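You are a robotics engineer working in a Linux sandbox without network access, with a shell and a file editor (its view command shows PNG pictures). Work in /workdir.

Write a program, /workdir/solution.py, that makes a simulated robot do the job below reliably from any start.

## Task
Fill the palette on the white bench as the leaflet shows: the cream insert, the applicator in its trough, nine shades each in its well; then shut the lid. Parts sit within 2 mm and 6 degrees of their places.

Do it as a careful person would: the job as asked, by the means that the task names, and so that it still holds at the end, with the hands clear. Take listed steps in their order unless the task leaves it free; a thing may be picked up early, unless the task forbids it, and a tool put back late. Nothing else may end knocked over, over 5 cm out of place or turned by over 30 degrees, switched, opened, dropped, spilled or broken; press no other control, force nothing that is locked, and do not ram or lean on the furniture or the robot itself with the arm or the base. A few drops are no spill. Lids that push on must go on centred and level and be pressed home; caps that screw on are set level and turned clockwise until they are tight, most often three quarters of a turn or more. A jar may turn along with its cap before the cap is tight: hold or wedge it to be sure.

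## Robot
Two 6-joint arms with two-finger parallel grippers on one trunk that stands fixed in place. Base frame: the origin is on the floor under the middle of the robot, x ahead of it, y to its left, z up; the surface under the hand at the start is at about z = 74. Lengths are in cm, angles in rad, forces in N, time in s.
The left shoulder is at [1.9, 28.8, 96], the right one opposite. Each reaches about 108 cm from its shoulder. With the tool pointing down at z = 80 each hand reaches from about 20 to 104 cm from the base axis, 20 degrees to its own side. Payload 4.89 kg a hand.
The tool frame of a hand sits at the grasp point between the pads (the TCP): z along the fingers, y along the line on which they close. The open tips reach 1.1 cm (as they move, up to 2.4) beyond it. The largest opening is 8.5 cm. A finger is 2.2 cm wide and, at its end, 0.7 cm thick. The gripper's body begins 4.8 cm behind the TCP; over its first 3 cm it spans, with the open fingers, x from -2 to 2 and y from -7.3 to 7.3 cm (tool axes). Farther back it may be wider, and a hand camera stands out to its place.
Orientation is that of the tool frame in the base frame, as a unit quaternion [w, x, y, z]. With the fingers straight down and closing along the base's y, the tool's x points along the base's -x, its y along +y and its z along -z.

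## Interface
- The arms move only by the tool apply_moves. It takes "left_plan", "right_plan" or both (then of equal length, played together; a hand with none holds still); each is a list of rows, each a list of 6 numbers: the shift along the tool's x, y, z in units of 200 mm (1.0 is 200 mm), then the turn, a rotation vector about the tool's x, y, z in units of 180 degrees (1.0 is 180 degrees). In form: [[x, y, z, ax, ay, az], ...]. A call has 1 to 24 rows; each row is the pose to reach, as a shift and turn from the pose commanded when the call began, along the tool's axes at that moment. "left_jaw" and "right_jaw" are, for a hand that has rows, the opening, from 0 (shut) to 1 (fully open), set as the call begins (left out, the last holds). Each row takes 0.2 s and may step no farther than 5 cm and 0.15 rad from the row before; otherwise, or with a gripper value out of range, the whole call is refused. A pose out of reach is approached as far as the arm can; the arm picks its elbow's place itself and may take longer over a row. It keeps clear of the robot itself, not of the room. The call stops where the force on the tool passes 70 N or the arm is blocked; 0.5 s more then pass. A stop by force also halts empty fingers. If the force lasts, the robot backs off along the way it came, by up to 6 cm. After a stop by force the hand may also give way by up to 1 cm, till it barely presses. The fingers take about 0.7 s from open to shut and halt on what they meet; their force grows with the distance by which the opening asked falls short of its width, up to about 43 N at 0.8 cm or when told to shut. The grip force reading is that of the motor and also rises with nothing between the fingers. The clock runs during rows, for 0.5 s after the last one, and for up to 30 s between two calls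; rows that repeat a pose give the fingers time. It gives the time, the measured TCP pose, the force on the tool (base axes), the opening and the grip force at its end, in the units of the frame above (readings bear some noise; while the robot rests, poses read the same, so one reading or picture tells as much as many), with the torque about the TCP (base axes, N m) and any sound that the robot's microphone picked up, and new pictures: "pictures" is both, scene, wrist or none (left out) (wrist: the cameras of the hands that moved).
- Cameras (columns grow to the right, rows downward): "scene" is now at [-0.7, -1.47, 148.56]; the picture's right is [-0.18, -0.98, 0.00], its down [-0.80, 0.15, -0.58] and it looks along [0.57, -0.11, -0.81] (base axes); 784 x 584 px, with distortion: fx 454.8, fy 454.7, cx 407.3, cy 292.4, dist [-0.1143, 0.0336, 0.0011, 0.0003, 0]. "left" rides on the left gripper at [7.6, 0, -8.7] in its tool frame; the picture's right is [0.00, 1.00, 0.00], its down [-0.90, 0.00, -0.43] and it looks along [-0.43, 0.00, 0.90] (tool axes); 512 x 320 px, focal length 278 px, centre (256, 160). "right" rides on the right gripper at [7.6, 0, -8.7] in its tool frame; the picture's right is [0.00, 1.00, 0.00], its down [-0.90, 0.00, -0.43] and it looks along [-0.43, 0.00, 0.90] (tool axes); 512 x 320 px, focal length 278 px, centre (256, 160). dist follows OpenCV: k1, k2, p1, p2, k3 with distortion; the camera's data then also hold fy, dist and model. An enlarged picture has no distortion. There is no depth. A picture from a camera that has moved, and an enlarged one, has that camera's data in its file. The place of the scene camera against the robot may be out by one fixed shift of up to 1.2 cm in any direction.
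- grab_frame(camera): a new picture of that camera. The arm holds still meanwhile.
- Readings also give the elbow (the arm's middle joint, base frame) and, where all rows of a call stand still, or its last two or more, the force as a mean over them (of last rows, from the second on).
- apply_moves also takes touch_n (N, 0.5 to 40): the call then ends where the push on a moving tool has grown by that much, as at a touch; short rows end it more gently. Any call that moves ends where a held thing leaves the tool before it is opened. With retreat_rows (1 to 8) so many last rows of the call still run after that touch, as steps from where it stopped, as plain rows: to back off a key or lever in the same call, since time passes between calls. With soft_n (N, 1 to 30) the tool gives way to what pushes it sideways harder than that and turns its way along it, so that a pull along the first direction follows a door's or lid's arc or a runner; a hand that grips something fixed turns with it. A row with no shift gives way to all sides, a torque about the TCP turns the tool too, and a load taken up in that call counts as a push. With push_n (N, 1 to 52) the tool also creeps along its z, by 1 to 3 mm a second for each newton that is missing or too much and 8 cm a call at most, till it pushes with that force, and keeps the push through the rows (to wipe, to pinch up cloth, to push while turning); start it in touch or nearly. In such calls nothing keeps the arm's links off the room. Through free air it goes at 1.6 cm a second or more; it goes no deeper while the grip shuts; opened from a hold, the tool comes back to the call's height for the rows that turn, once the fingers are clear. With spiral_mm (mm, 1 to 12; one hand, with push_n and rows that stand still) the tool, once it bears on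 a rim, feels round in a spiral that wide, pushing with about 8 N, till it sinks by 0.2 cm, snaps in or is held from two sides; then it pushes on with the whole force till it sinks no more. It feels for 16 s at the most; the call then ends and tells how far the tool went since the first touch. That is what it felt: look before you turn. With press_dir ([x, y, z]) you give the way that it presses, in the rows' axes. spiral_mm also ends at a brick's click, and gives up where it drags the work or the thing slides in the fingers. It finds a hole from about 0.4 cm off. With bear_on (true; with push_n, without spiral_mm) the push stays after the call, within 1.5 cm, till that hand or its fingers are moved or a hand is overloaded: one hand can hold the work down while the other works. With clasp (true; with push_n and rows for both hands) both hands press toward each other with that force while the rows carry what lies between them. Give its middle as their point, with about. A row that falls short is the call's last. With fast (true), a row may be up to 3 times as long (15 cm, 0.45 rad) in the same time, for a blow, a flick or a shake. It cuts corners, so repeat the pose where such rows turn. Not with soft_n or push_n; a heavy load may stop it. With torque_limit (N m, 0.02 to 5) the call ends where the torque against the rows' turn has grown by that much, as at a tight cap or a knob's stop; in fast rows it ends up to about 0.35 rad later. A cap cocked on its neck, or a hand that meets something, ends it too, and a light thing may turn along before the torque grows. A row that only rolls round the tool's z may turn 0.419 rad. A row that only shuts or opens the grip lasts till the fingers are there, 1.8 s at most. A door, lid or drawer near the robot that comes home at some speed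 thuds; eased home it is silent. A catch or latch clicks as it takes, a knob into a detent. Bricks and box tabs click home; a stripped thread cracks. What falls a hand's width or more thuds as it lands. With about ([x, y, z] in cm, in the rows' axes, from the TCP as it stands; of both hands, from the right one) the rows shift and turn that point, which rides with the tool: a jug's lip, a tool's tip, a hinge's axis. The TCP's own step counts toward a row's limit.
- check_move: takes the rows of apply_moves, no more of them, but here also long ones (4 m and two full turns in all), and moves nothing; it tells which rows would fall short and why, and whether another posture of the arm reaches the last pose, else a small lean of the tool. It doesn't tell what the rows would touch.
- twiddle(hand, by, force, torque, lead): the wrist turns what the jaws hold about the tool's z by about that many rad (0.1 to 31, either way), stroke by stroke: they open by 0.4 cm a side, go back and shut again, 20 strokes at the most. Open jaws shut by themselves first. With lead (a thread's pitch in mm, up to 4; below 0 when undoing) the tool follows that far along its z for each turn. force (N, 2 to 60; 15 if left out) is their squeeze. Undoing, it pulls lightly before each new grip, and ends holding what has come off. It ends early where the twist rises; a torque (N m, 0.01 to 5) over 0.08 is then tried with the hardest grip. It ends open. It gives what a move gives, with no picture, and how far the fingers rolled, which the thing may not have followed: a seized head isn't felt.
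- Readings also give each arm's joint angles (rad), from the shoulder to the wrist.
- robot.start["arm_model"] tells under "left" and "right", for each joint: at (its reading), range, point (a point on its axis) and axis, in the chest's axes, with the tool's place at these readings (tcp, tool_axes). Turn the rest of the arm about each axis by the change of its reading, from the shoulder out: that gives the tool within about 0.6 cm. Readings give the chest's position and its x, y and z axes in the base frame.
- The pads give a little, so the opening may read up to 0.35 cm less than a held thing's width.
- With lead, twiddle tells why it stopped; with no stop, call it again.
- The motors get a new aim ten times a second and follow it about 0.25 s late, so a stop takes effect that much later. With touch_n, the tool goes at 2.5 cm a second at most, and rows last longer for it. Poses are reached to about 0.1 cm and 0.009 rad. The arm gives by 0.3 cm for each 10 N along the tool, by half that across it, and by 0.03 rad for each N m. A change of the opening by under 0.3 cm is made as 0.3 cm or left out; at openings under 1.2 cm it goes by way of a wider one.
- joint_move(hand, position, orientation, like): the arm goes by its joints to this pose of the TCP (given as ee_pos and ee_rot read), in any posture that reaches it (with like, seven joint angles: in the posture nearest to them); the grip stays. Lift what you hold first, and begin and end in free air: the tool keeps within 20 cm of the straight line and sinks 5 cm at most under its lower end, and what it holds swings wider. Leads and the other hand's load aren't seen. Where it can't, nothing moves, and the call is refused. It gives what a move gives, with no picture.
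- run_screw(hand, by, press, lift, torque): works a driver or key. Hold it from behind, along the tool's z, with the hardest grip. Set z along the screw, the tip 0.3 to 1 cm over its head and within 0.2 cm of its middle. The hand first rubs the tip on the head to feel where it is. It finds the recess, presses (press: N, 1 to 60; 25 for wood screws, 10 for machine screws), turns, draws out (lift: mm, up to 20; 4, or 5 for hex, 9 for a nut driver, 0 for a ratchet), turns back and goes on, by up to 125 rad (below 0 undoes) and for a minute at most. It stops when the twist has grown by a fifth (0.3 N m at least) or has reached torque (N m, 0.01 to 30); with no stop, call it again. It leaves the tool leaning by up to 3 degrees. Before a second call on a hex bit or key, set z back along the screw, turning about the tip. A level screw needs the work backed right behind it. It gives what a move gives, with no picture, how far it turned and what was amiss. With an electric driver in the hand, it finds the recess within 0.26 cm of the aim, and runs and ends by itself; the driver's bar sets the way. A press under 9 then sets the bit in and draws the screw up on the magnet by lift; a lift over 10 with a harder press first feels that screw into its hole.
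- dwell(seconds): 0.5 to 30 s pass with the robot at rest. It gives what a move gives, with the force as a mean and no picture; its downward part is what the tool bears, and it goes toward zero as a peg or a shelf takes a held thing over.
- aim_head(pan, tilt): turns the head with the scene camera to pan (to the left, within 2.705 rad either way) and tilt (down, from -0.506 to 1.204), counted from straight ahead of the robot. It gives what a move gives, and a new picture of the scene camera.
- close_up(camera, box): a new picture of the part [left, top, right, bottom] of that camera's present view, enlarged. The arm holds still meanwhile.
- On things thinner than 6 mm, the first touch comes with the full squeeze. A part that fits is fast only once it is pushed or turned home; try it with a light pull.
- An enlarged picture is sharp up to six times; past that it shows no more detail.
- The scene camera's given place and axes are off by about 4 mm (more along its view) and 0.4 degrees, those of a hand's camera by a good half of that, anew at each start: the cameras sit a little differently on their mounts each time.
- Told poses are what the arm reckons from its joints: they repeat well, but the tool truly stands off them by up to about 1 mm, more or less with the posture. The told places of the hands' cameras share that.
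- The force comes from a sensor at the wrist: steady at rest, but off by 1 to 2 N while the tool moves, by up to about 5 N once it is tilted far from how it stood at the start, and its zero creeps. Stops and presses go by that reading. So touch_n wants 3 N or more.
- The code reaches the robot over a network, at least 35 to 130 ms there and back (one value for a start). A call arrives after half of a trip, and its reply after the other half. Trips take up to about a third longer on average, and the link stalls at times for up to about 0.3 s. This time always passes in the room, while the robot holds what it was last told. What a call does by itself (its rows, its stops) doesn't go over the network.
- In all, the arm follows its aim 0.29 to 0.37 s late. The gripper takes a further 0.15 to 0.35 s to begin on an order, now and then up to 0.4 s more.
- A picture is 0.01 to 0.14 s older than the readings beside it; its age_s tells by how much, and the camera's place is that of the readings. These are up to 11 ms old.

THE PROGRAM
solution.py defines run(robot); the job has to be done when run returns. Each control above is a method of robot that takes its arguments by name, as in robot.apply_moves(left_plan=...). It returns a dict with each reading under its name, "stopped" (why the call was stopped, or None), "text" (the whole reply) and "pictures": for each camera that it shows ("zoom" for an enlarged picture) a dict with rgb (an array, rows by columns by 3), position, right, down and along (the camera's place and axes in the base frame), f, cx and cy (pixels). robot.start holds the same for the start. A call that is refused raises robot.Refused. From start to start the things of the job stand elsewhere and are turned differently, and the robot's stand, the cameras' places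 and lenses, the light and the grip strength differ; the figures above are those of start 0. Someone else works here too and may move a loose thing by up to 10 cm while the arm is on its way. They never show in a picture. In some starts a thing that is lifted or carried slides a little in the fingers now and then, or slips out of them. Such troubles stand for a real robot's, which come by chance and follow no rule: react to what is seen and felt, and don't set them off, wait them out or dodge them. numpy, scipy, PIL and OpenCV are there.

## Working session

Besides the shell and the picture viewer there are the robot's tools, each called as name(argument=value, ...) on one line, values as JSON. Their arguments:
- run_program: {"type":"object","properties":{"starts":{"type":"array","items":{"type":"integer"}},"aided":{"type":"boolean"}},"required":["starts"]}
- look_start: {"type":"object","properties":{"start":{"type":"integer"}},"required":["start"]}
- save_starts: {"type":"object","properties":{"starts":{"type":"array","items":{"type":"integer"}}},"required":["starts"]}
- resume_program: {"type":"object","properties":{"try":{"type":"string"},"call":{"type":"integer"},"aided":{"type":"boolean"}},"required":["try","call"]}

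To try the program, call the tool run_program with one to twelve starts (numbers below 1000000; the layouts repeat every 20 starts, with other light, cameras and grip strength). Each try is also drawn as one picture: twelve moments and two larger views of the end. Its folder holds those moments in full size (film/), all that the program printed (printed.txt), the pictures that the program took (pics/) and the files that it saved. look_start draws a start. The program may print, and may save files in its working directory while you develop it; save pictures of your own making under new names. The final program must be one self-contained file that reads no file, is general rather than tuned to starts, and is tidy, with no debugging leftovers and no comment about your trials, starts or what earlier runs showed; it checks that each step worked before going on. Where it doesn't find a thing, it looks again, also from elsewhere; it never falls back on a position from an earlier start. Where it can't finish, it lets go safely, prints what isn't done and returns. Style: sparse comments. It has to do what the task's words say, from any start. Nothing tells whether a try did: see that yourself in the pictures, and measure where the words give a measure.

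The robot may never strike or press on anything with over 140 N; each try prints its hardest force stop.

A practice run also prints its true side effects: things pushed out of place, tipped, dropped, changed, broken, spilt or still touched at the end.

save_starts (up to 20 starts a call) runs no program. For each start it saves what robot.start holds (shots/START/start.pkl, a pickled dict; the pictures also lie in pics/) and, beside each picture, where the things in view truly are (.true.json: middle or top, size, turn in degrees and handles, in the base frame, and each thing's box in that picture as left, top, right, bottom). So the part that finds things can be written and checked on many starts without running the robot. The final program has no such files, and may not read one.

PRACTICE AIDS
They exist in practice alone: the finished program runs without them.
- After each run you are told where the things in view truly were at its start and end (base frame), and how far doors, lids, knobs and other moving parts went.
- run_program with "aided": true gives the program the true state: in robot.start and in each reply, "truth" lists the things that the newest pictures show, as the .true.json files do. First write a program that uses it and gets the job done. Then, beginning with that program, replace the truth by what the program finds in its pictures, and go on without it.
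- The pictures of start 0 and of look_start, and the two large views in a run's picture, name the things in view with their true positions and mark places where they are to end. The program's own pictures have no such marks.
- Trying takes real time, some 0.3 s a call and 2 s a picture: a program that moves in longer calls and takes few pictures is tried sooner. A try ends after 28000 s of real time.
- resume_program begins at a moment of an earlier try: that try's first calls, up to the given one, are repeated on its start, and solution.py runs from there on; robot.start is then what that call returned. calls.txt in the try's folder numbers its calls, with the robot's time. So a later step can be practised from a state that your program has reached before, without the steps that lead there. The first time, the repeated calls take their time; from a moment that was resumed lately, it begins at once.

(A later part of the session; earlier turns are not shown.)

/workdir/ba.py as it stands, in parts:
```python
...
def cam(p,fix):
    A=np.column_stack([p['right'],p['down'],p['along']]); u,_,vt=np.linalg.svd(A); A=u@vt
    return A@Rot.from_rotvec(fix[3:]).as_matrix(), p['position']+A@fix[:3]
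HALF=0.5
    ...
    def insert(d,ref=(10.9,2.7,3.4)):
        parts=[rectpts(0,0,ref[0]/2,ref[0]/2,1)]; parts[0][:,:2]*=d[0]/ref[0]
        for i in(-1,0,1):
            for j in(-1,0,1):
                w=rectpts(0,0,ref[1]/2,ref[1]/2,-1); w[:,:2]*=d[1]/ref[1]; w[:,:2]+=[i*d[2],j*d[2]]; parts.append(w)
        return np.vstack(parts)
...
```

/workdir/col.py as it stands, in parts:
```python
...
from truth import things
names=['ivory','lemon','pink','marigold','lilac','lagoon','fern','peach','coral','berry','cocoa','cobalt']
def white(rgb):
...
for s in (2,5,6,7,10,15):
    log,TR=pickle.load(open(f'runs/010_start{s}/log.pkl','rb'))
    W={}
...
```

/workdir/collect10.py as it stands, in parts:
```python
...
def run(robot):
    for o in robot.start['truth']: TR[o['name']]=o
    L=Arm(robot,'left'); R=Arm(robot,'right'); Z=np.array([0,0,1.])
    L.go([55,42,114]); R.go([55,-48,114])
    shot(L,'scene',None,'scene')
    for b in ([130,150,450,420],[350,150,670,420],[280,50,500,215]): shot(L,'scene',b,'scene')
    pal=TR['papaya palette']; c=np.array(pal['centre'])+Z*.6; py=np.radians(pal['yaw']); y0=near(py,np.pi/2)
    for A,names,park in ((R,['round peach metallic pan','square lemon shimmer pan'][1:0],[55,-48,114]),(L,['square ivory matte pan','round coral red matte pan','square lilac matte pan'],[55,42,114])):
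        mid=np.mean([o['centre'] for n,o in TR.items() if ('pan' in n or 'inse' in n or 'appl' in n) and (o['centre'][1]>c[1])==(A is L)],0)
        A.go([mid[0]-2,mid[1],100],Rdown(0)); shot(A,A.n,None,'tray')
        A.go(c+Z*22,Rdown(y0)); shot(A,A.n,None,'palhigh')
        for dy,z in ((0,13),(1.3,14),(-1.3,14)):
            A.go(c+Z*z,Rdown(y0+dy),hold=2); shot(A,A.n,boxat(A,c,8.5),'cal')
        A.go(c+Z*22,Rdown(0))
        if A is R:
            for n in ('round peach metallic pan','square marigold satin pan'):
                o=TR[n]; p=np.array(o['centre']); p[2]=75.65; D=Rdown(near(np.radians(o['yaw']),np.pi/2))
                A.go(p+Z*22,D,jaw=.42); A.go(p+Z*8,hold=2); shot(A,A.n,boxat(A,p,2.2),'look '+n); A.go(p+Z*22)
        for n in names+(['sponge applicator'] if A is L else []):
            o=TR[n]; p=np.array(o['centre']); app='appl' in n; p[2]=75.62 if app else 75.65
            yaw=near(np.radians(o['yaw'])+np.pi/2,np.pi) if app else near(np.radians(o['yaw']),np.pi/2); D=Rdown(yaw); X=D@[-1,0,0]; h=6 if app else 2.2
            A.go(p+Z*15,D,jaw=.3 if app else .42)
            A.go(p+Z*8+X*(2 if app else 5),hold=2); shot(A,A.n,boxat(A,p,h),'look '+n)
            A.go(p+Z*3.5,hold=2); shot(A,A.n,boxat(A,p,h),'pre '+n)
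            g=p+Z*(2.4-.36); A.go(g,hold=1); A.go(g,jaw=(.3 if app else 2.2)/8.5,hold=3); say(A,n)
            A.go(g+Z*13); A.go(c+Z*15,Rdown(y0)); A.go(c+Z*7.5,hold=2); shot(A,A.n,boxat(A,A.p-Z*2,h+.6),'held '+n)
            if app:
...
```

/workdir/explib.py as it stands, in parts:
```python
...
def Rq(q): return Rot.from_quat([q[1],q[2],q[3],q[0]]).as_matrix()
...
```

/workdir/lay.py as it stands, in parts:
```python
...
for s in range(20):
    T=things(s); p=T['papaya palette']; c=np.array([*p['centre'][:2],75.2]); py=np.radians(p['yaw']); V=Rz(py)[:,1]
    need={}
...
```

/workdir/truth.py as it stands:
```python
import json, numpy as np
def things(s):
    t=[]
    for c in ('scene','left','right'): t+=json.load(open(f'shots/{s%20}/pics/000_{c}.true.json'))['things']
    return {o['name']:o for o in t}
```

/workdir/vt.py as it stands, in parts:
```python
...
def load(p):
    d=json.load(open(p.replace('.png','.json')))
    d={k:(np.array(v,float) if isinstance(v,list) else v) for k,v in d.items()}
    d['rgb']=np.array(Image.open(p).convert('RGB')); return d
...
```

```bash
mkdir -p /workdir/src && cd /workdir && cat > src/a_vision.py <<'E'
"""Fills the eyeshadow palette as its leaflet shows and shuts the lid. Lengths in cm, angles in rad."""
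import itertools

import cv2
import numpy as np
from scipy import fft, ndimage
from scipy.optimize import least_squares
from scipy.spatial.transform import Rotation

UP = np.array([0.0, 0.0, 1.0])
QUARTER = np.pi / 2
BENCH = 74.0

# The leaflet's rows, from the hinge toward the trough.
LEAFLET = [["ivory", "peach", "lemon"], ["pink", "coral", "marigold"], ["lilac", "berry", "cocoa"]]

# Shape, hue in degrees and saturation of each shade, the spare ones included.
SHADES = {
    "ivory": ("square", 35, 0.22), "lemon": ("square", 54, 0.71), "pink": ("square", -6, 0.46),
    "marigold": ("square", 33, 0.97), "lilac": ("square", -92, 0.36), "lagoon": ("square", -176, 0.86),
    "fern": ("square", 111, 0.63), "peach": ("round", 25, 0.60), "coral": ("round", 5, 0.92),
    "berry": ("round", -38, 0.78), "cocoa": ("round", 15, 0.83), "cobalt": ("round", -139, 0.86),
}

# The palette's frame lies in the middle of its rim's plane, with y toward the hinge.
PALETTE_HALF = (6.2, 7.25)
PALETTE_HEIGHT = 1.2
POCKET_Y, POCKET_HALF, POCKET_DEPTH = 1.05, 5.5, 0.48
TROUGH_Y, TROUGH_HALF = -5.75, 0.8
HINGE_Y, LID_LENGTH, LID_OPEN, LID_SHUT_HEIGHT = 7.2, 14.5, np.radians(140), 0.4
INSERT_HALF, INSERT_THICK, WELL_HALF, PITCH = 5.45, 0.3, 1.36, 3.4
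PAN_HALF, POWDER_HALF, PAN_THICK = 1.3, 1.245, 0.35
STICK_RADIUS, HANDLE_HALF, FERRULE_END, STICK_HALF = 0.35, 2.3, 3.3, 5.05
WELLS = {shade: np.array([(column - 1) * PITCH, (1 - row) * PITCH, 0.0])
         for row, shades in enumerate(LEAFLET) for column, shade in enumerate(shades)}


# ---------------------------------------------------------------- geometry

def wrap(angle, period=2 * np.pi):
    return (angle + period / 2) % period - period / 2


def spin(vector):
    return Rotation.from_rotvec(vector).as_matrix()


def apart(a, b):
    return float(np.hypot(*(a - b)[:2]))


def grid(xs, ys):
    return np.array([[x, y, 0.0] for x in xs for y in ys])


class Pose:
    def __init__(self, place, axes):
        self.p, self.R = np.array(place, float), np.array(axes, float)

    @classmethod
    def level(cls, place, yaw):
        return cls(place, spin(UP * yaw))

    def __call__(self, points):
        return self.p + np.asarray(points, float) @ self.R.T

    def __matmul__(self, other):
        return Pose(self(other.p), self.R @ other.R)

    def local(self, points):
        return (points - self.p) @ self.R

    def inverse(self):
        return Pose(-self.p @ self.R, self.R.T)

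    def nudged(self, change):
        """Shifted and turned along its own axes."""
        return Pose(self(change[:3]), self.R @ spin(change[3:]))

    def moved(self, shift):
        return Pose(self.p + shift, self.R)

    def at_height(self, z):
        return Pose([*self.p[:2], z], self.R)

    def change_to(self, other):
        return np.r_[self.local(other.p), Rotation.from_matrix(self.R.T @ other.R).as_rotvec()]

    @property
    def yaw(self):
        return float(np.arctan2(self.R[1, 0] - self.R[0, 1], self.R[0, 0] + self.R[1, 1]))

    @property
    def tilt(self):
        return float(np.arccos(np.clip(self.R[2, 2], -1, 1)))


def inside_boxes(points, boxes):
    """How far points lie outside the nearest box; boxes are pairs of low and high corners."""
    points = points[..., None, :]
    return np.maximum(boxes[:, 0] - points, points - boxes[:, 1]).max(-1).min(-1)


def behind_boxes(eye, points, boxes):
    ray = points[..., None, :] - eye
    ray = np.where(np.abs(ray) < 1e-9, 1e-9, ray)
    a, b = (boxes[:, 0] - eye) / ray, (boxes[:, 1] - eye) / ray
    enter, leave = np.minimum(a, b).max(-1), np.maximum(a, b).min(-1)
    return ((enter < leave) & (enter < 1) & (leave > 0)).any(-1)


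# ---------------------------------------------------------------- pictures

def white_of(rgb):
    """The colour cast: the commonest tint among the bright pixels."""
    pixels = rgb[::3, ::3].reshape(-1, 3).astype(float)
    pixels = pixels[(pixels.max(1) < 250) & (pixels.min(1) > 30)]
    if len(pixels) < 50:
        return np.ones(3)
    tint = np.log(pixels) - np.log(pixels).mean(1, keepdims=True)
    weight = pixels.min(1) ** 2
    mode = np.average(tint, 0, weight)
    for spread in (0.2, 0.1, 0.05, 0.05):
        mode = np.average(tint, 0, weight * np.exp(-((tint - mode) ** 2).sum(1) / (2 * spread ** 2)) + 1e-9)
    return np.exp(mode)


def hue_saturation(rgb):
    hsv = cv2.cvtColor(np.asarray(rgb, np.float32).reshape(1, -1, 3), cv2.COLOR_RGB2HSV)[0]
    return wrap(hsv[:, 0], 360), hsv[:, 1]


class View:
    """A picture with its camera; `boxes`, in the frame `tool`, hide what lies behind them."""

    def __init__(self, picture, white=None, mount=np.zeros(6), tool=None, boxes=None):
        self.white = white_of(picture["rgb"]) if white is None else white
        self.image = (picture["rgb"] / self.white).astype(np.float32)
        self.told = Pose(picture["position"], np.array([picture[k] for k in ("right", "down", "along")]).T)
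        self.camera = self.told.nudged(mount)
        self.focal, self.centre = picture["f"], np.array([picture["cx"], picture["cy"]]) - 0.5
        self.tool, self.boxes = tool, boxes

    def pixels(self, points):
        q = self.camera.local(points)
        return self.focal * q[..., :2] / np.maximum(q[..., 2:], 1e-3) + self.centre

    def density(self, point):
        return self.focal / np.linalg.norm(point - self.camera.p)

    def shows(self, points):
        pixels = self.pixels(points)
        seen = ((pixels > 1) & (pixels < np.array(self.image.shape[1::-1]) - 2)).all(-1)
        if self.boxes is not None:
            seen &= ~behind_boxes(self.tool.local(self.camera.p), self.tool.local(points), self.boxes)
        return seen

    def colours(self, points, blur=0.0):
        image = cv2.GaussianBlur(self.image, (0, 0), blur) if blur > 0.4 else self.image
        pixels = self.pixels(points).astype(np.float32)
        rows = pixels.reshape(-1, pixels.shape[-2], 2)
        found = cv2.remap(image, rows[..., 0], rows[..., 1], cv2.INTER_LINEAR, borderMode=cv2.BORDER_REPLICATE)
        return found.reshape(*pixels.shape[:-1], 3)

    def visible_colours(self, points):
        return self.colours(points)[self.shows(points)]

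    def on_plane(self, pixels, pose, camera=None):
        """Where the pixels' rays meet a pose's xy plane, in that pose's frame."""
        camera = camera or self.camera
        rays = np.c_[(pixels - self.centre) / self.focal, np.ones(len(pixels))] @ camera.R.T @ pose.R
        eye = pose.local(camera.p)
        return eye - rays * eye[2] / rays[:, 2:]


# ---------------------------------------------------------------- outlines

SAMPLES = 9


def edge(start, end, normal, wall, piece):
    """A straight top edge in pieces; its normal points off the face, over a wall that deep."""
    start, end = np.array([*start, 0.0]), np.array([*end, 0.0])
    count = max(1, round(np.linalg.norm(end - start) / piece))
    points = np.linspace(start, end, count * SAMPLES).reshape(count, SAMPLES, 3)
    return [(row, np.tile([*normal, 0.0], (SAMPLES, 1)), wall) for row in points]


def rectangle(middle, half, outward, wall, piece, corner=0.2):
    pieces = []
    for axis, sign in itertools.product((0, 1), (-1, 1)):
        normal = np.eye(2)[axis] * sign
        along = np.eye(2)[1 - axis] * (half[1 - axis] - corner)
        foot = np.array(middle[:2]) + normal * half[axis]
        pieces += edge(foot - along, foot + along, normal * outward, wall, piece)
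    return pieces


def circle(radius, wall, count):
    angles = np.linspace(0, 2 * np.pi, count * SAMPLES, endpoint=False).reshape(count, SAMPLES)
    normals = np.stack([np.cos(angles), np.sin(angles), 0 * angles], -1)
    return [(row * radius, row, wall) for row in normals]


class Outline:
    """Edge pieces, with `contrast`, which rates the colour profiles taken across them."""

    def __init__(self, pieces, contrast, walled=1.0):
        self.points, self.normals, self.walls = (np.array(column) for column in zip(*pieces))
        self.contrast, self.walled = contrast, walled


def orange_ends(profiles):
    return -np.gradient(profiles[..., 0] - profiles[..., 2], axis=-1)


def cream_ends(profiles):
    return -np.gradient(profiles.mean(-1), axis=-1)


def colour_changes(profiles):
    slope = np.gradient(profiles, axis=-2)
    grey = slope.mean(-1, keepdims=True)
    return np.sqrt(((slope - grey) ** 2).sum(-1) + 0.4 * grey[..., 0] ** 2)


def trace(view, pose, outline, reach):
    """Finds, within reach of each piece, the first clear edge met on the way off the face."""
    density = view.density(pose.p)
    step = max(0.5 / density, reach / 40)
    offsets = np.arange(-reach - 2 * step, reach + 2.5 * step, step)
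    middle, normal = outline.points[:, SAMPLES // 2], outline.normals[:, SAMPLES // 2]
    eye = pose.local(view.camera.p)
    walled = ((eye - middle) * normal).sum(1) * outline.walls > 0
    weight = np.where(walled, outline.walled, 1.0)
    points = pose(outline.points[:, :, None] + outline.normals[:, :, None] * offsets[:, None])
    usable = view.shows(points[:, ::SAMPLES // 2][:, :, [0, -1]]).all((1, 2)) & (weight > 0)
    ranked = np.sort(view.colours(points), axis=1)
    profiles = ndimage.gaussian_filter1d(ranked[:, 2:-2].mean(1), max(0.7, 0.012 / step), axis=1)
    strength = outline.contrast(profiles) / (step * density)
    inner = strength[:, 1:-1]
    peaks = (inner >= strength[:, :-2]) & (inner > strength[:, 2:])
    peaks &= inner > np.maximum(0.4 * inner.max(1, keepdims=True), 0.5)
    found = np.flatnonzero(usable & peaks.any(1))
    at = peaks[found].argmax(1) + 1
    before, top, after = (strength[found, at + k] for k in (-1, 0, 1))
    shift = offsets[at] + step * 0.5 * (before - after) / (before - 2 * top + after)
    pixels = view.pixels(pose(middle[found] + normal[found] * shift[:, None]))
    scale = np.hypot(0.012, 0.4 / density) / weight[found]
    return Trace(view, pixels, middle[found], normal[found], scale, int(usable.sum()))


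class Trace:
    def __init__(self, view, pixels, points, normals, scale, sought):
        self.view, self.pixels, self.points, self.normals = view, pixels, points, normals
        self.scale, self.sought = scale, sought

    def misfit(self, pose, camera=None):
        return ((self.view.on_plane(self.pixels, pose, camera) - self.points) * self.normals).sum(1) / self.scale


def solve(misfit, spread, start, leeway):
    """Robust least squares over parameters that are zero but for `spread`."""
    spread = np.asarray(spread, float)

    def residuals(scaled):
        errors = misfit(scaled * spread)
        return np.r_[np.sign(errors) * leeway * np.sqrt(np.log1p((errors / leeway) ** 2)), scaled]

    return least_squares(residuals, start / spread, method="lm", xtol=1e-4, ftol=1e-4).x * spread


def fit(views, outline, guess, spread, reach=0.3):
    """Refines a pose on the edges in the views. Gives it with the share of edges that agree."""
    change = np.zeros(6)
    for distance, leeway in ((reach, 8), (reach * 0.7, 4), (0.12, 2), (0.1, 1.5)):
        pose = guess.nudged(change)
        traces = [trace(view, pose, outline, max(distance, 3 / view.density(pose.p))) for view in views]

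        def misfit(values):
            trial = guess.nudged(values)
            return np.concatenate([t.misfit(trial) for t in traces])

        change = solve(misfit, spread, change, leeway)
    pose = guess.nudged(change)
    agreeing = [t.normals[np.abs(t.misfit(pose)) < 2.5] for t in traces]
    normals = np.concatenate(agreeing)[:, :2]
    if np.linalg.eigvalsh(normals.T @ normals)[0] < 1.5:
        return pose, 0.0
    return pose, min(len(good) / t.sought for good, t in zip(agreeing, traces) if t.sought)


def calibrate(views, outline, guess):
    """Finds the camera's true seat on the hand from views of one level outline at a known height."""
    traces = []
    for view, start in views:
        pose, _ = fit([view], outline, start, (0.3, 0.3, 0.4, 0.01, 0.01, 0.03), 0.4)
        traces.append(trace(view, pose, outline, max(0.1, 3 / view.density(pose.p))))

    def misfit(values):
        pose = guess.nudged(np.r_[values[6:8], 0, 0, 0, values[8]])
        return np.concatenate([t.misfit(pose, t.view.told.nudged(values[:6])) for t in traces])

    values = np.zeros(9)
    for leeway in (20, 4, 1.5):
        values = solve(misfit, (0.3, 0.3, 0.3, 0.006, 0.006, 0.006, 1, 1, 0.1), values, leeway)
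    share = np.sum(np.abs(misfit(values)) < 2.5) / max(1, sum(t.sought for t in traces))
    return values[:6], guess.nudged(np.r_[values[6:8], 0, 0, 0, values[8]]), share


# ---------------------------------------------------------------- searching a picture

def candidates(view, outline, centre, radius, yaws, density, count):
    """Level poses near `centre` at which the picture's edges run along the outline, best first."""
    size = np.abs(outline.points).max() * np.sqrt(2)
    cells = fft.next_fast_len(int(2 * (radius + size) * density) + 2)
    axis = (np.arange(cells) - cells // 2) / density
    points = centre + np.stack([*np.meshgrid(axis, axis, indexing="ij"), np.zeros((cells, cells))], -1)
    plan = np.log(view.colours(points, 0.5 * view.density(centre) / density) + 12)
    plan = cv2.GaussianBlur(plan, (0, 0), 0.8)
    slope = np.gradient(plan, axis=0) + 1j * np.gradient(plan, axis=1)
    grey = slope.mean(-1, keepdims=True)
    slope = np.concatenate([2 * (slope - grey), grey], -1)
    seen = cv2.resize(view.shows(points[::2, ::2]).astype(np.float32), (cells, cells))
    field = (slope ** 2).sum(-1) / ((np.abs(slope) ** 2).sum(-1) + 0.03 ** 2)
    spectrum = fft.fft2((field * seen).astype(np.complex64))
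    places, normals = (a.reshape(-1, 3) @ [1, 1j, 0] for a in (outline.points, outline.normals))
    scores = []
    for yaw in yaws:
        turned = places * np.exp(1j * yaw) * density
        template = np.zeros((cells, cells), np.complex64)
        at = np.round(turned.real).astype(int), np.round(turned.imag).astype(int)
        np.add.at(template, at, (normals * np.exp(1j * yaw)) ** 2 / len(places))
        scores.append(fft.ifft2(spectrum * fft.fft2(template).conj()).real)
    scores = np.array(scores) * (np.abs(points - centre).max(-1) <= radius)
    peaks = np.argwhere((scores > 0.2) & (scores == ndimage.maximum_filter(scores, (3, 5, 5), mode="wrap")))
    peaks = sorted(map(tuple, peaks), key=lambda peak: -scores[peak])[:count]
    return [(float(scores[peak]), Pose.level(points[peak[1:]], yaws[peak[0]])) for peak in peaks]


def share_of(colours, hue, hue_range, low, high=1.01):
    if len(colours) == 0:
        return 0.0
    hues, saturations = hue_saturation(colours)
    return float(np.mean((np.abs(wrap(hues - hue, 360)) < hue_range) & (saturations > low) & (saturations < high)))


def shade_misfits(colour, shape):
    hue, saturation = (value[0] for value in hue_saturation(colour))
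    return {name: np.hypot(wrap(hue - h, 360) / (2.5 + 0.7 / s ** 2 + abs(h) / 20), (saturation - s) / 0.11)
            for name, (kind, h, s) in SHADES.items() if kind == shape}


class Part:
    """What can be searched for: an outline, the turns at which it repeats and a test of its colours."""

    def spot(self, view, centre, radius):
        """The best match in the picture as (score, pose), or None."""
        yaws = np.arange(self.turns) * self.period / self.turns
        key = (id(self.outline), *centre, radius)
        found = view.__dict__.setdefault("searches", {})
        if key not in found:
            found[key] = candidates(view, self.outline, centre, radius, yaws, self.density, 150)
        rated = [(score * self.likeness(view, pose), pose) for score, pose in found[key]]
        best = max(rated, key=lambda match: match[0], default=(0, None))
        return best if best[0] > self.least else None


class Palette(Part):
    name, period, turns, density, least = "palette", 2 * np.pi, 90, 3.5, 0.2
    outline = Outline(edge((-5.9, -7.25), (5.9, -7.25), (0, -1), PALETTE_HEIGHT, 1.3)
                      + edge((-6.2, -6.9), (-6.2, 6.5), (-1, 0), PALETTE_HEIGHT, 1.3)
                      + edge((6.2, -6.9), (6.2, 6.5), (1, 0), PALETTE_HEIGHT, 1.3)
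                      + rectangle((0, POCKET_Y), (POCKET_HALF, POCKET_HALF), -1, POCKET_DEPTH, 1.3, 0.4)
                      + rectangle((0, TROUGH_Y), (POCKET_HALF, TROUGH_HALF), -1, 0.8, 1.3, 0.4),
                      orange_ends, walled=0.0)

    def likeness(self, view, pose):
        across, along = np.linspace(-5, 5, 11), np.linspace(-6.5, 6.5, 11)
        rim = np.r_[grid((-5.85, 5.85), along), grid(across, (-6.9, -4.7, 6.9))]
        orange = share_of(view.visible_colours(pose(rim)), 24, 12, 0.5)
        green = share_of(view.visible_colours(pose(grid(across, TROUGH_Y + np.linspace(-0.6, 0.6, 5)))), 115, 45, 0.25)
        return orange * min(1.0, green / 0.12)


def well_edges(middles):
    return [piece for middle in middles
            for piece in rectangle(middle, (WELL_HALF, WELL_HALF), -1, INSERT_THICK, 0.8)]


class Insert(Part):
    name, period, turns, density, least = "insert", QUARTER, 30, 6, 0.3
    width, thick = PITCH * 2 - WELL_HALF * 2, INSERT_THICK
    outline = Outline(well_edges(WELLS.values()) + rectangle((0, 0), (INSERT_HALF,) * 2, 1, INSERT_THICK, 1.3),
                      cream_ends, walled=0.3)

    def likeness(self, view, pose):
        lines = PITCH * np.array([-1.5, -0.5, 0.5, 1.5])
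        along = np.linspace(-5, 5, 9)
        return share_of(view.visible_colours(pose(np.r_[grid(lines, along), grid(along, lines)])), 38, 25, 0.08, 0.45)


class Applicator(Part):
    name, period, turns, density, least = "applicator", np.pi, 45, 8, 0.3
    width, thick = 2 * STICK_RADIUS, STICK_RADIUS
    outline = Outline(rectangle((0, 0), (HANDLE_HALF, STICK_RADIUS), 1, 0, 0.6, 0.15)
                      + rectangle((0, 0), (FERRULE_END, STICK_RADIUS), 1, 0, 0.6, 0.15)[:2], colour_changes)

    def likeness(self, view, pose):
        handle, ferrules, *tips = (view.visible_colours(pose(grid(xs, (-0.1, 0, 0.1)))) for xs in (
            np.linspace(-1.9, 1.9, 9), (-2.9, -2.7, 2.7, 2.9), (-4.3, -4.0, -3.7), (3.7, 4.0, 4.3)))
        if min(len(colours) for colours in (handle, ferrules, *tips)) == 0:
            return 0.0
        dark = max(np.median(tip) for tip in tips) < 0.45 * np.median(handle)
        return dark * share_of(handle, 35, 35, 0.0, 0.45) * min(1.0, 2 * share_of(ferrules, 25, 15, 0.3))


class Pan(Part):
    density, least = 10, 0.3
    width, thick = 2 * PAN_HALF, PAN_THICK
    outlines = {"square": Outline(rectangle((0, 0), (POWDER_HALF,) * 2, 1, 0, 0.5), colour_changes),
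                "round": Outline(circle(POWDER_HALF, 0, 16), colour_changes)}

    def __init__(self, name):
        self.name, self.shape = name, SHADES[name][0]
        self.outline = self.outlines[self.shape]
        self.period, self.turns = (QUARTER, 12) if self.shape == "square" else (0.0, 1)

    def likeness(self, view, pose):
        colours = view.visible_colours(pose(grid(*[np.linspace(-0.65, 0.65, 5)] * 2)))
        if len(colours) < 10:
            return 0.0
        misfits = shade_misfits(np.median(colours, 0), self.shape)
        if min(misfits, key=misfits.get) != self.name:
            return 0.0
        return float(np.exp(-(misfits[self.name] / 3) ** 4))
E
cat > t1.py <<'E'
import sys,pickle,time; sys.path.insert(0,'src')
from a_vision import *
from truth import things
def tp(o,z): return Pose.level([*o['centre'][:2],z],np.radians(o['yaw']))
def key(T,n): 
    r=[v for k,v in T.items() if n in k and 'lid' not in k and 'tray' not in k]; return r[0] if r else None
for s in (2,5,6,7,10,15):
    log,TR=pickle.load(open(f'runs/010_start{s}/log.pkl','rb')); T={**things(s),**TR}
    pal=tp(T['papaya palette'],75.2)
    for cam in ('left','right'):
        L=[l for l in log if l['cam']==cam and l['tag'] in('palhigh','cal')]
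        W=white_of(L[0]['pic']['rgb']); vs=[View(l['pic'],W) for l in L]; t=time.time()
        st=[Palette().spot(v,pal.p+[1,1,0],4) for v in vs]; t1=time.time()
        m,p,q=calibrate([(v,x[1]) for v,x in zip(vs,st)],Palette.outline,st[0][1])
        print(s,cam,[round(x[0],2) for x in st],m.round(3),pal.change_to(p).round(2),round(q,2),round(t1-t,1),round(time.time()-t1,1))
        for v in vs:
            v.camera=v.told.nudged(m); f,q=fit([v],Palette.outline,p,(.3,.3,.3,.001,.001,.03)); print('    ',p.change_to(f)[[0,1,2,5]].round(3),round(q,2),end='')
        print()
        pickle.dump((m,W),open(f'pics/mount_{s}_{cam}.pkl','wb'))
E
python3 t1.py
```

```text
2 left [0.9, 0.96, 0.93, 0.92] [-0.015 -0.159  0.09   0.002 -0.002  0.001] [ 0.01  0.01  0.    0.    0.   -0.  ] 1.0 0.1 0.1
     [-0.101 -0.062 -0.223  0.   ] 1.0     [-0.024 -0.024 -0.026  0.   ] 1.0     [ 0.003  0.009 -0.009 -0.   ] 1.0     [ 0.02  -0.003  0.027 -0.   ] 1.0
2 right [0.92, 0.9, 0.84, 0.83] [-0.023  0.274  0.25  -0.    -0.003 -0.001] [ 0.14 -0.    0.    0.    0.   -0.  ] 1.0 0.1 0.1
     [-0.009 -0.007 -0.046 -0.002] 1.0     [-0.001  0.014 -0.014 -0.   ] 1.0     [0.006 0.    0.016 0.   ] 1.0     [-0.006 -0.007  0.01  -0.   ] 1.0
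5 left [0.96, 0.93, 0.94, 0.94] [-0.048 -0.134  0.403 -0.001 -0.004 -0.001] [0.05 0.07 0.   0.   0.   0.01] 1.0 0.1 0.1
     [ 0.004 -0.004 -0.029 -0.002] 1.0     [-0.001 -0.003  0.001 -0.   ] 1.0     [-0.005  0.005  0.011 -0.   ] 1.0     [0.003 0.002 0.003 0.001] 1.0
5 right [0.94, 0.95, 0.91, 0.94] [-0.448 -0.287 -0.316 -0.008  0.001  0.001] [-0.07 -0.01  0.    0.    0.    0.  ] 1.0 0.1 0.1
     [-0.026 -0.017  0.028 -0.   ] 0.96     [-0.009  0.023  0.033  0.   ] 1.0     [ 0.026 -0.008 -0.049 -0.   ] 0.97     [-0.009 -0.029 -0.036  0.   ] 1.0
6 left [0.96, 0.92, 0.94, 0.92] [0.055 0.166 0.129 0.003 0.003 0.002] [ 0.07  0.01  0.    0.    0.   -0.  ] 1.0 0.1 0.1
     [-0.     0.023  0.075 -0.   ] 1.0     [-0.008  0.009  0.011  0.   ] 1.0     [-0.003 -0.011 -0.043  0.   ] 1.0     [-0.002 -0.014  0.007 -0.   ] 1.0
6 right [0.78, 0.91, 0.91, 0.92] [-0.105  0.111 -0.049 -0.002  0.003  0.001] [-0.1  -0.03  0.    0.    0.    0.  ] 1.0 0.1 0.1
     [ 0.021  0.051  0.209 -0.   ] 1.0     [0.023 0.002 0.077 0.   ] 1.0     [-0.018 -0.032 -0.05  -0.001] 1.0     [-0.    -0.013 -0.046  0.   ] 1.0
7 left [0.94, 0.95, 0.93, 0.93] [ 0.022  0.079  0.216 -0.003 -0.    -0.001] [-0.05  0.03  0.    0.    0.   -0.  ] 1.0 0.1 0.1
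     [ 0.002 -0.021 -0.041 -0.   ] 1.0     [-0.007  0.02   0.016  0.   ] 1.0     [ 0.025 -0.025 -0.049 -0.   ] 1.0     [-0.004 -0.023 -0.009 -0.   ] 1.0
7 right [0.96, 0.94, 0.93, 0.93] [ 0.194  0.018 -0.328 -0.004  0.001 -0.001] [-0.   -0.07  0.    0.    0.   -0.01] 1.0 0.1 0.1
     [-0.01  -0.005  0.074  0.   ] 1.0     [-0.004  0.018  0.025  0.   ] 1.0     [ 0.013 -0.012 -0.027 -0.001] 1.0     [-0.017 -0.024 -0.052  0.   ] 1.0
10 left [0.93, 0.94, 0.94, 0.95] [-0.214  0.044 -0.093 -0.002  0.001  0.001] [ 0.1  -0.01  0.    0.    0.   -0.01] 1.0 0.1 0.1
     [-0.017 -0.019  0.068  0.   ] 0.84     [-0.014  0.003  0.051  0.   ] 1.0     [-0.004  0.018  0.005 -0.   ] 1.0     [-0.004 -0.009 -0.046  0.001] 1.0
10 right [0.96, 0.9, 0.96, 0.94] [ 0.007  0.075 -0.242  0.008  0.001  0.001] [-0.02 -0.15  0.    0.    0.   -0.01] 0.99 0.1 0.1
     [-0.006 -0.012  0.045 -0.001] 1.0     [ 0.001  0.011  0.026 -0.001] 0.98     [ 0.003 -0.002 -0.013  0.001] 1.0     [-0.009 -0.012 -0.038  0.   ] 1.0
15 left [0.92, 0.7, 0.91, 0.9] [-0.068  0.041  0.535 -0.001  0.008  0.003] [ 0.05  0.01  0.    0.    0.   -0.01] 1.0 0.1 0.1
     [ 0.013  0.05   0.126 -0.001] 1.0     [ 0.016 -0.002  0.044  0.   ] 1.0     [-0.03  -0.023 -0.066  0.   ] 1.0     [-0.008  0.003 -0.    -0.   ] 1.0
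15 right [0.95, 0.88, 0.91, 0.92] [ 0.042 -0.083  0.132 -0.005  0.003  0.   ] [-0.16  0.09  0.    0.    0.   -0.01] 0.97 0.1 0.1
     [0.006 0.105 0.103 0.001] 1.0     [ 0.017  0.012  0.053 -0.   ] 1.0     [-0.017 -0.041 -0.056  0.   ] 1.0     [-0.011 -0.015 -0.023 -0.002] 1.0
```

```bash
cd /workdir && cat > t2.py <<'E'
import sys,pickle,time; sys.path.insert(0,'src')
from a_vision import *
from truth import things
def tp(o,z): return Pose.level([*o['centre'][:2],z],np.radians(o['yaw']))
def key(T,n): 
    r=[v for k,v in T.items() if n in k and 'lid' not in k and 'tray' not in k]; return r[0] if r else None
parts=[Palette(),Insert(),Applicator()]+[Pan(n) for n in SHADES]
for s in (2,5,6,7,10,15):
    log,TR=pickle.load(open(f'runs/010_start{s}/log.pkl','rb')); T={**things(s),**TR}
    for l in [l for l in log if l['tag'] in('scene','tray')]:
        if l['cam']=='scene' and 'dist' in l['pic']: continue
        v=View(l['pic']); t=time.time(); out=[]
        c=v.on_plane(np.array([v.image.shape[1::-1]])/2,Pose.level([0,0,75.5],0))[0]+[0,0,75.5]
        if c[0]>100: continue
        for p in parts:
            r=p.spot(v,c,32); o=key(T,p.name)
            vis=o is not None and v.shows(np.array([o['centre']]))[0] and np.abs(np.array(o['centre'])-c).max()<32
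            if r is None:
                if vis: out.append(p.name+':MISS')
            else:
                d=apart(r[1].p,np.array(o['centre'])) if o else -1
                out.append(f"{p.name[:4]} {r[0]:.2f}"+(f" BAD{d:.0f}" if d>2.5 else ''))
        print(s,l['cam'],round(time.time()-t,1),' '.join(out))
E
python3 t2.py
```

```text
2 scene 2.2 pale 0.93 appl 0.73 ivor 0.97 lemo 0.47 BAD32 pink 0.90 mari 0.39 BAD74 lila 0.92 fern 0.93 peac 0.43 BAD43 cora 0.97 coco 0.94
2 scene 2.0 pale 0.93 inse 0.68 ivor 0.83 BAD61 lemo 0.95 pink 0.92 BAD46 mari 0.96 lila 0.58 BAD67 lago 0.96 peac 0.96 berr 0.97 coco 0.34 BAD55 coba 0.98
2 right 2.0 pale 0.61 inse 0.92 ivor 0.88 BAD64 lemo 0.96 pink 0.58 BAD51 mari 0.97 lila 0.56 BAD61 lago 0.97 peac 0.96 berr 0.96 coco 0.30 BAD57 coba 0.98
2 left 2.0 pale 0.41 applicator:MISS ivor 0.95 pink 0.91 lila 0.95 fern 0.94 peac 0.36 BAD33 cora 0.96 coco 0.93
5 scene 2.0 appl 0.70 ivor 0.96 lemo 0.39 BAD29 pink 0.91 mari 0.38 BAD41 lila 0.91 fern 0.84 peac 0.43 BAD44 cora 0.98 coco 0.93
5 scene 2.1 pale 0.89 inse 0.82 ivor 0.87 BAD67 lemo 0.93 mari 0.93 lila 0.51 BAD59 lago 0.94 peac 0.95 berr 0.97 coco 0.44 BAD54 coba 0.97
5 right 2.0 pale 0.84 inse 0.62 appl 0.65 BAD40 ivor 0.62 BAD58 lemo 0.96 pink 0.53 BAD50 mari 0.94 lila 0.57 BAD52 lago 0.96 peac 0.96 berr 0.97 coba 0.97
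5 left 2.1 pale 0.95 appl 0.38 ivor 0.97 pink 0.92 lila 0.94 fern 0.94 peac 0.41 BAD31 cora 0.96 coco 0.97
6 scene 2.0 pale 0.93 appl 0.75 ivor 0.97 pink 0.93 mari 0.42 BAD47 lila 0.93 fern 0.92 peac 0.38 BAD42 cora 0.99 coco 0.98
6 scene 2.0 pale 0.93 inse 0.95 ivor 0.74 BAD61 lemo 0.96 pink 0.74 BAD47 mari 0.96 lila 0.79 BAD55 lago 0.96 peac 0.97 berr 0.98 coco 0.43 BAD60 coba 0.99
6 right 2.0 pale 0.36 inse 0.91 ivor 0.58 BAD59 lemo 0.93 pink 0.52 BAD51 mari 0.95 lila 0.58 BAD66 lago 0.94 peac 0.95 berr 0.97 coco 0.36 BAD58 coba 0.98
6 left 2.0 pale 0.89 applicator:MISS ivor 0.97 lemo 0.43 BAD28 pink 0.92 mari 0.46 BAD42 lila 0.94 fern 0.95 peac 0.39 BAD36 cora 0.97 coco 0.92
7 scene 2.0 applicator:MISS ivor 0.95 pink 0.92 lila 0.90 fern 0.89 peac 0.48 BAD54 cora 0.98 coco 0.94
7 scene 2.0 pale 0.95 inse 0.88 ivor 0.61 BAD70 lemo 0.91 mari 0.92 lila 0.61 BAD59 lago 0.94 peac 0.95 berr 0.97 coco 0.37 BAD53 coba 0.97
7 right 2.0 pale 0.87 inse 0.96 appl 0.77 BAD46 ivor 0.53 BAD66 lemo 0.95 pink 0.47 BAD51 mari 0.93 lila 0.53 BAD57 lago 0.95 fern 0.32 BAD40 peac 0.96 berr 0.97 coba 0.98
7 left 2.0 palette:MISS appl 0.50 ivor 0.95 pink 0.89 mari 0.43 BAD38 lila 0.94 fern 0.92 peac 0.34 BAD33 cora 0.95 coco 0.95
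10 scene 2.0 pale 0.96 applicator:MISS ivor 0.89 lemo 0.73 BAD47 pink 0.94 mari 0.72 BAD50 lila 0.95 fern 0.95 peac 0.97 BAD56 cora 0.90 berr 0.45 BAD38 coco 0.52 BAD55
10 scene 2.0 pale 0.90 inse 0.79 ivor 0.83 BAD64 lemo 0.96 pink 0.74 BAD48 mari 0.98 lila 0.75 BAD54 lago 0.98 peac 0.97 berr 0.97 coco 0.44 BAD55 coba 0.99
10 right 2.0 pale 0.41 inse 0.86 appl 0.70 BAD49 ivor 0.52 BAD70 lemo 0.96 pink 0.55 BAD51 mari 0.96 lila 0.56 BAD66 lago 0.96 peac 0.95 berr 0.96 coco 0.32 BAD33 coba 0.98
10 left 2.0 pale 0.80 appl 0.34 ivor 0.86 lemo 0.35 BAD36 pink 0.91 mari 0.48 BAD42 lila 0.93 fern 0.93 peac 0.43 BAD93 cora 0.87 coco 0.92
15 scene 2.1 pale 0.93 appl 0.68 ivor 0.95 lemo 0.43 BAD24 pink 0.92 mari 0.46 BAD73 lila 0.93 fern 0.92 peac 0.41 BAD46 cora 0.96 coco 0.94
15 scene 2.0 pale 0.41 inse 0.57 ivor 0.56 BAD59 lemo 0.94 mari 0.94 lila 0.72 BAD52 lago 0.95 peac 0.96 berr 0.97 coco 0.35 BAD62 coba 0.98
15 right 1.9 pale 0.46 inse 0.84 appl 0.77 BAD48 ivor 0.54 BAD52 lemo 0.95 pink 0.51 BAD49 mari 0.97 lila 0.54 BAD58 lago 0.97 peac 0.97 berr 0.96 coba 0.98
15 left 1.7 palette:MISS applicator:MISS ivor 0.61 BAD47 pink 0.92 lila 0.91 fern 0.96 peac 0.34 BAD91 cora 0.92 coco 0.96
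```

```bash
cd /workdir && cat > t3.py <<'E'
import sys,pickle,time; sys.path.insert(0,'src')
from a_vision import *
from truth import things
from explib import Rq
np.set_printoptions(suppress=True,linewidth=200)
def tp(o,z): return Pose.level([*o['centre'][:2],z],np.radians(o['yaw']))
for s in (2,5,6,7,10,15):
    log,TR=pickle.load(open(f'runs/010_start{s}/log.pkl','rb')); T={**things(s),**TR}
    m,W=pickle.load(open(f'pics/mount_{s}_left.pkl','rb'))
    for n in ('square ivory matte pan','round coral red matte pan','square lilac matte pan','sponge applicator'):
        L={l['tag'].split()[0]:l for l in log if l['tag'].endswith(n)}; V={k:View(l['pic'],W,m) for k,l in L.items()}
        part=Applicator() if 'appl' in n else Pan(n.split()[1]); true=tp(T[n],75.65)
        r=part.spot(V['look'],true.p+[.3,.3,0],1.5)
        if r is None: print(s,n,'MISS'); continue
        out=[]
        for vs,sp in (([V['look'],V['pre']],(.3,.3,.6,.1,.1,.1)),([V['pre']],(.3,.3,.6,.001,.001,.1))):
            p,q=fit(vs,part.outline,r[1],sp); out+=[(p.p-true.p).round(2),round(p.tilt,3),round(q,2)]
        if L['held']['w']>2.5:
            tool=Pose(L['held']['pos'],Rq(L['held']['rot'])); g=tool@Pose([0,0,2.04],np.diag([-1,1,-1]))
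            for sp in ((.2,.03,.3,.001,.001,.02),(.2,.03,.3,.01,.2,.02)):
                p,q=fit([V['held']],part.outline,g,sp); out+=['| held',g.change_to(p)[[0,1,2,4]].round(3),round(q,2)]
        print(s,part.name[:5],round(r[0],2),*out)
E
python3 t3.py
```

```text
2 ivory 0.98 [-0.14 -0.09  0.14] 0.029 0.56 [-0.3  -0.07  0.38] 0.0 0.88 | held [-0.254  0.005  0.312 -0.   ] 0.75 | held [ 0.005 -0.033 -0.066 -0.062] 1.0
2 coral 0.99 [-0.08  0.01  0.15] 0.002 1.0 [-0.07  0.01  0.14] 0.0 1.0 | held [-0.158 -0.03   0.21  -0.   ] 0.94 | held [-0.039 -0.033  0.035 -0.058] 1.0
2 lilac 0.98 [-0.02 -0.02  0.1 ] 0.002 1.0 [-0.01 -0.03  0.09] 0.0 1.0
2 sponge applicator MISS
5 ivory 0.97 [-0.11 -0.05  0.07] 0.02 0.5 [-0.22 -0.02  0.24] 0.0 0.81 | held [-0.001  0.022 -0.054 -0.   ] 0.88 | held [-0.098  0.016 -0.129 -0.171] 1.0
5 coral 0.99 [-0.03  0.01  0.04] 0.008 1.0 [-0.07  0.03  0.1 ] 0.0 1.0
5 lilac 0.97 [-0.   -0.01  0.07] 0.019 0.75 [ 0.02 -0.    0.04] 0.0 0.88 | held [ 0.033  0.055  0.012 -0.   ] 1.0 | held [ 0.088  0.056 -0.056 -0.03 ] 1.0
5 appli 0.77 [0.03 0.56 0.61] 0.284 0.89 [ 0.07  1.11 -0.48] 0.0 1.0
6 ivory 0.98 [-0.07 -0.02  0.18] 0.036 0.69 [ 0.05  0.   -0.03] 0.0 0.75 | held [ 0.072 -0.069 -0.027 -0.   ] 1.0 | held [ 0.085 -0.068 -0.048 -0.009] 1.0
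6 coral 0.99 [-0.   -0.    0.05] 0.004 1.0 [-0.02 -0.01  0.09] 0.0 1.0 | held [-0.069 -0.044  0.136 -0.   ] 1.0 | held [-0.04  -0.044  0.09  -0.013] 1.0
6 lilac 0.98 [-0.04 -0.09  0.14] 0.02 0.69 [ 0.02 -0.09  0.04] 0.0 0.94 | held [ 0.099 -0.025  0.017 -0.   ] 0.94 | held [ 0.141 -0.026 -0.067 -0.038] 0.94
6 appli 0.77 [-0.02 -0.43  0.57] 0.251 0.89 [-0.01 -0.88 -0.31] 0.0 0.94
7 ivory 0.99 [-0.15  0.05  0.16] 0.009 0.5 [-0.17  0.01  0.19] 0.0 0.69 | held [-0.266 -0.009  0.33  -0.   ] 0.69 | held [ 0.013  0.035 -0.086 -0.075] 0.94
7 coral 0.99 [-0.04  0.03  0.12] 0.002 1.0 [-0.05  0.03  0.13] 0.0 1.0
7 lilac 0.97 [-0.08  0.06  0.07] 0.029 0.94 [-0.07  0.09  0.07] 0.0 0.94 | held [-0.092  0.018  0.032 -0.   ] 1.0 | held [-0.002  0.02  -0.109 -0.041] 1.0
7 appli 0.42 [-0.38 -1.06  0.32] 0.296 0.89 [ 0.01 -0.54 -1.46] 0.0 0.33
10 ivory 0.97 [-0.19  0.01  0.14] 0.005 0.62 [-0.27 -0.01  0.29] 0.0 0.94 | held [-0.058  0.04  -0.031 -0.   ] 1.0 | held [-0.043  0.041 -0.059 -0.012] 1.0
10 coral 0.99 [-0.23  0.1   0.17] 0.018 1.0 [-0.2   0.12  0.12] 0.0 1.0 | held [-0.174  0.041  0.156 -0.   ] 0.94 | held [-0.117  0.042  0.064 -0.024] 0.94
10 lilac 0.97 [-0.18  0.06  0.09] 0.009 0.69 [-0.19  0.06  0.1 ] 0.0 0.94 | held [-0.085  0.035  0.004 -0.   ] 1.0 | held [-0.074  0.035 -0.013 -0.005] 1.0
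10 appli 0.76 [-0.1   0.57  0.55] 0.196 0.89 [-0.07  1.06 -0.4 ] 0.0 0.94
15 ivory 0.98 [-0.08 -0.03  0.28] 0.022 0.81 [-0.02 -0.05  0.17] 0.0 1.0 | held [ 0.01  -0.087  0.051 -0.   ] 0.94 | held [ 0.067 -0.092 -0.048 -0.039] 1.0
15 coral 0.99 [ 0.05 -0.03  0.07] 0.007 1.0 [ 0.03 -0.04  0.09] 0.0 1.0
15 lilac 0.96 [ 0.05 -0.07  0.05] 0.024 0.69 [ 0.04 -0.1   0.06] 0.0 0.94 | held [ 0.068 -0.091 -0.013 -0.   ] 0.94 | held [ 0.123 -0.094 -0.099 -0.024] 1.0
15 appli 0.78 [0.09 0.51 0.57] 0.17 0.67 [ 0.13  0.99 -0.43] 0.0 0.94
```

```bash
cd /workdir && cat > t4.py <<'E'
import sys,pickle,time; sys.path.insert(0,'src')
from a_vision import *
from PIL import Image
rows=[]
for s in (2,7,10):
    log,TR=pickle.load(open(f'runs/010_start{s}/log.pkl','rb'))
    r=[]
    for t in ('pre square ivory','held square ivory','look square lilac','pre square lilac'):
        im=[l for l in log if l['tag'].startswith(t)][0]['pic']['rgb']; im=im[:,130:380].astype(float); im=np.clip(im/np.percentile(im[100:200,80:170],90)*190,0,255).astype(np.uint8)
        r.append(cv2.resize(im[:280],None,fx=1.5,fy=1.5,interpolation=cv2.INTER_CUBIC))
    rows.append(np.hstack(r))
Image.fromarray(np.vstack(rows)).save('pics/m.png')
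log,TR=pickle.load(open(f'runs/010_start10/log.pkl','rb'))
Image.fromarray([l for l in log if l['tag']=='scene'][1]['pic']['rgb']).save('pics/m1.png')
rows=[]
for s in (2,6,15):
    log,TR=pickle.load(open(f'runs/010_start{s}/log.pkl','rb')); m,W=pickle.load(open(f'pics/mount_{s}_left.pkl','rb')); o=TR['sponge applicator']
    P=Pose.level(o['centre'],np.radians(o['yaw'])+np.pi/2).at_height(75.62)
    r=[]
    for t in ('look sponge','pre sponge'):
        v=View([l for l in log if l['tag'].startswith(t)][0]['pic'],W,m)
        P=Pose.level(o['centre'],np.radians(o['yaw'])+np.pi/2).at_height(75.62)
        for P in (P,P.nudged(np.r_[0,0,0,0,0,np.pi/2])):
            if abs(P.R[1,0])>.7: break
        g=np.stack([*np.meshgrid(np.arange(-6,6,1/60),np.arange(-1.2,1.2,1/60)),np.zeros((144,720))],-1)
        im=np.clip(v.colours(P(g))*1.3,0,255).astype(np.uint8).copy()
        for k in range(13): im[:12,min(719,k*60)]=(0,255,0)
        r.append(im)
    rows.append(np.hstack(r))
Image.fromarray(np.vstack(rows)).save('pics/m2.png')
E
python3 t4.py
```

```text
(no output)
```

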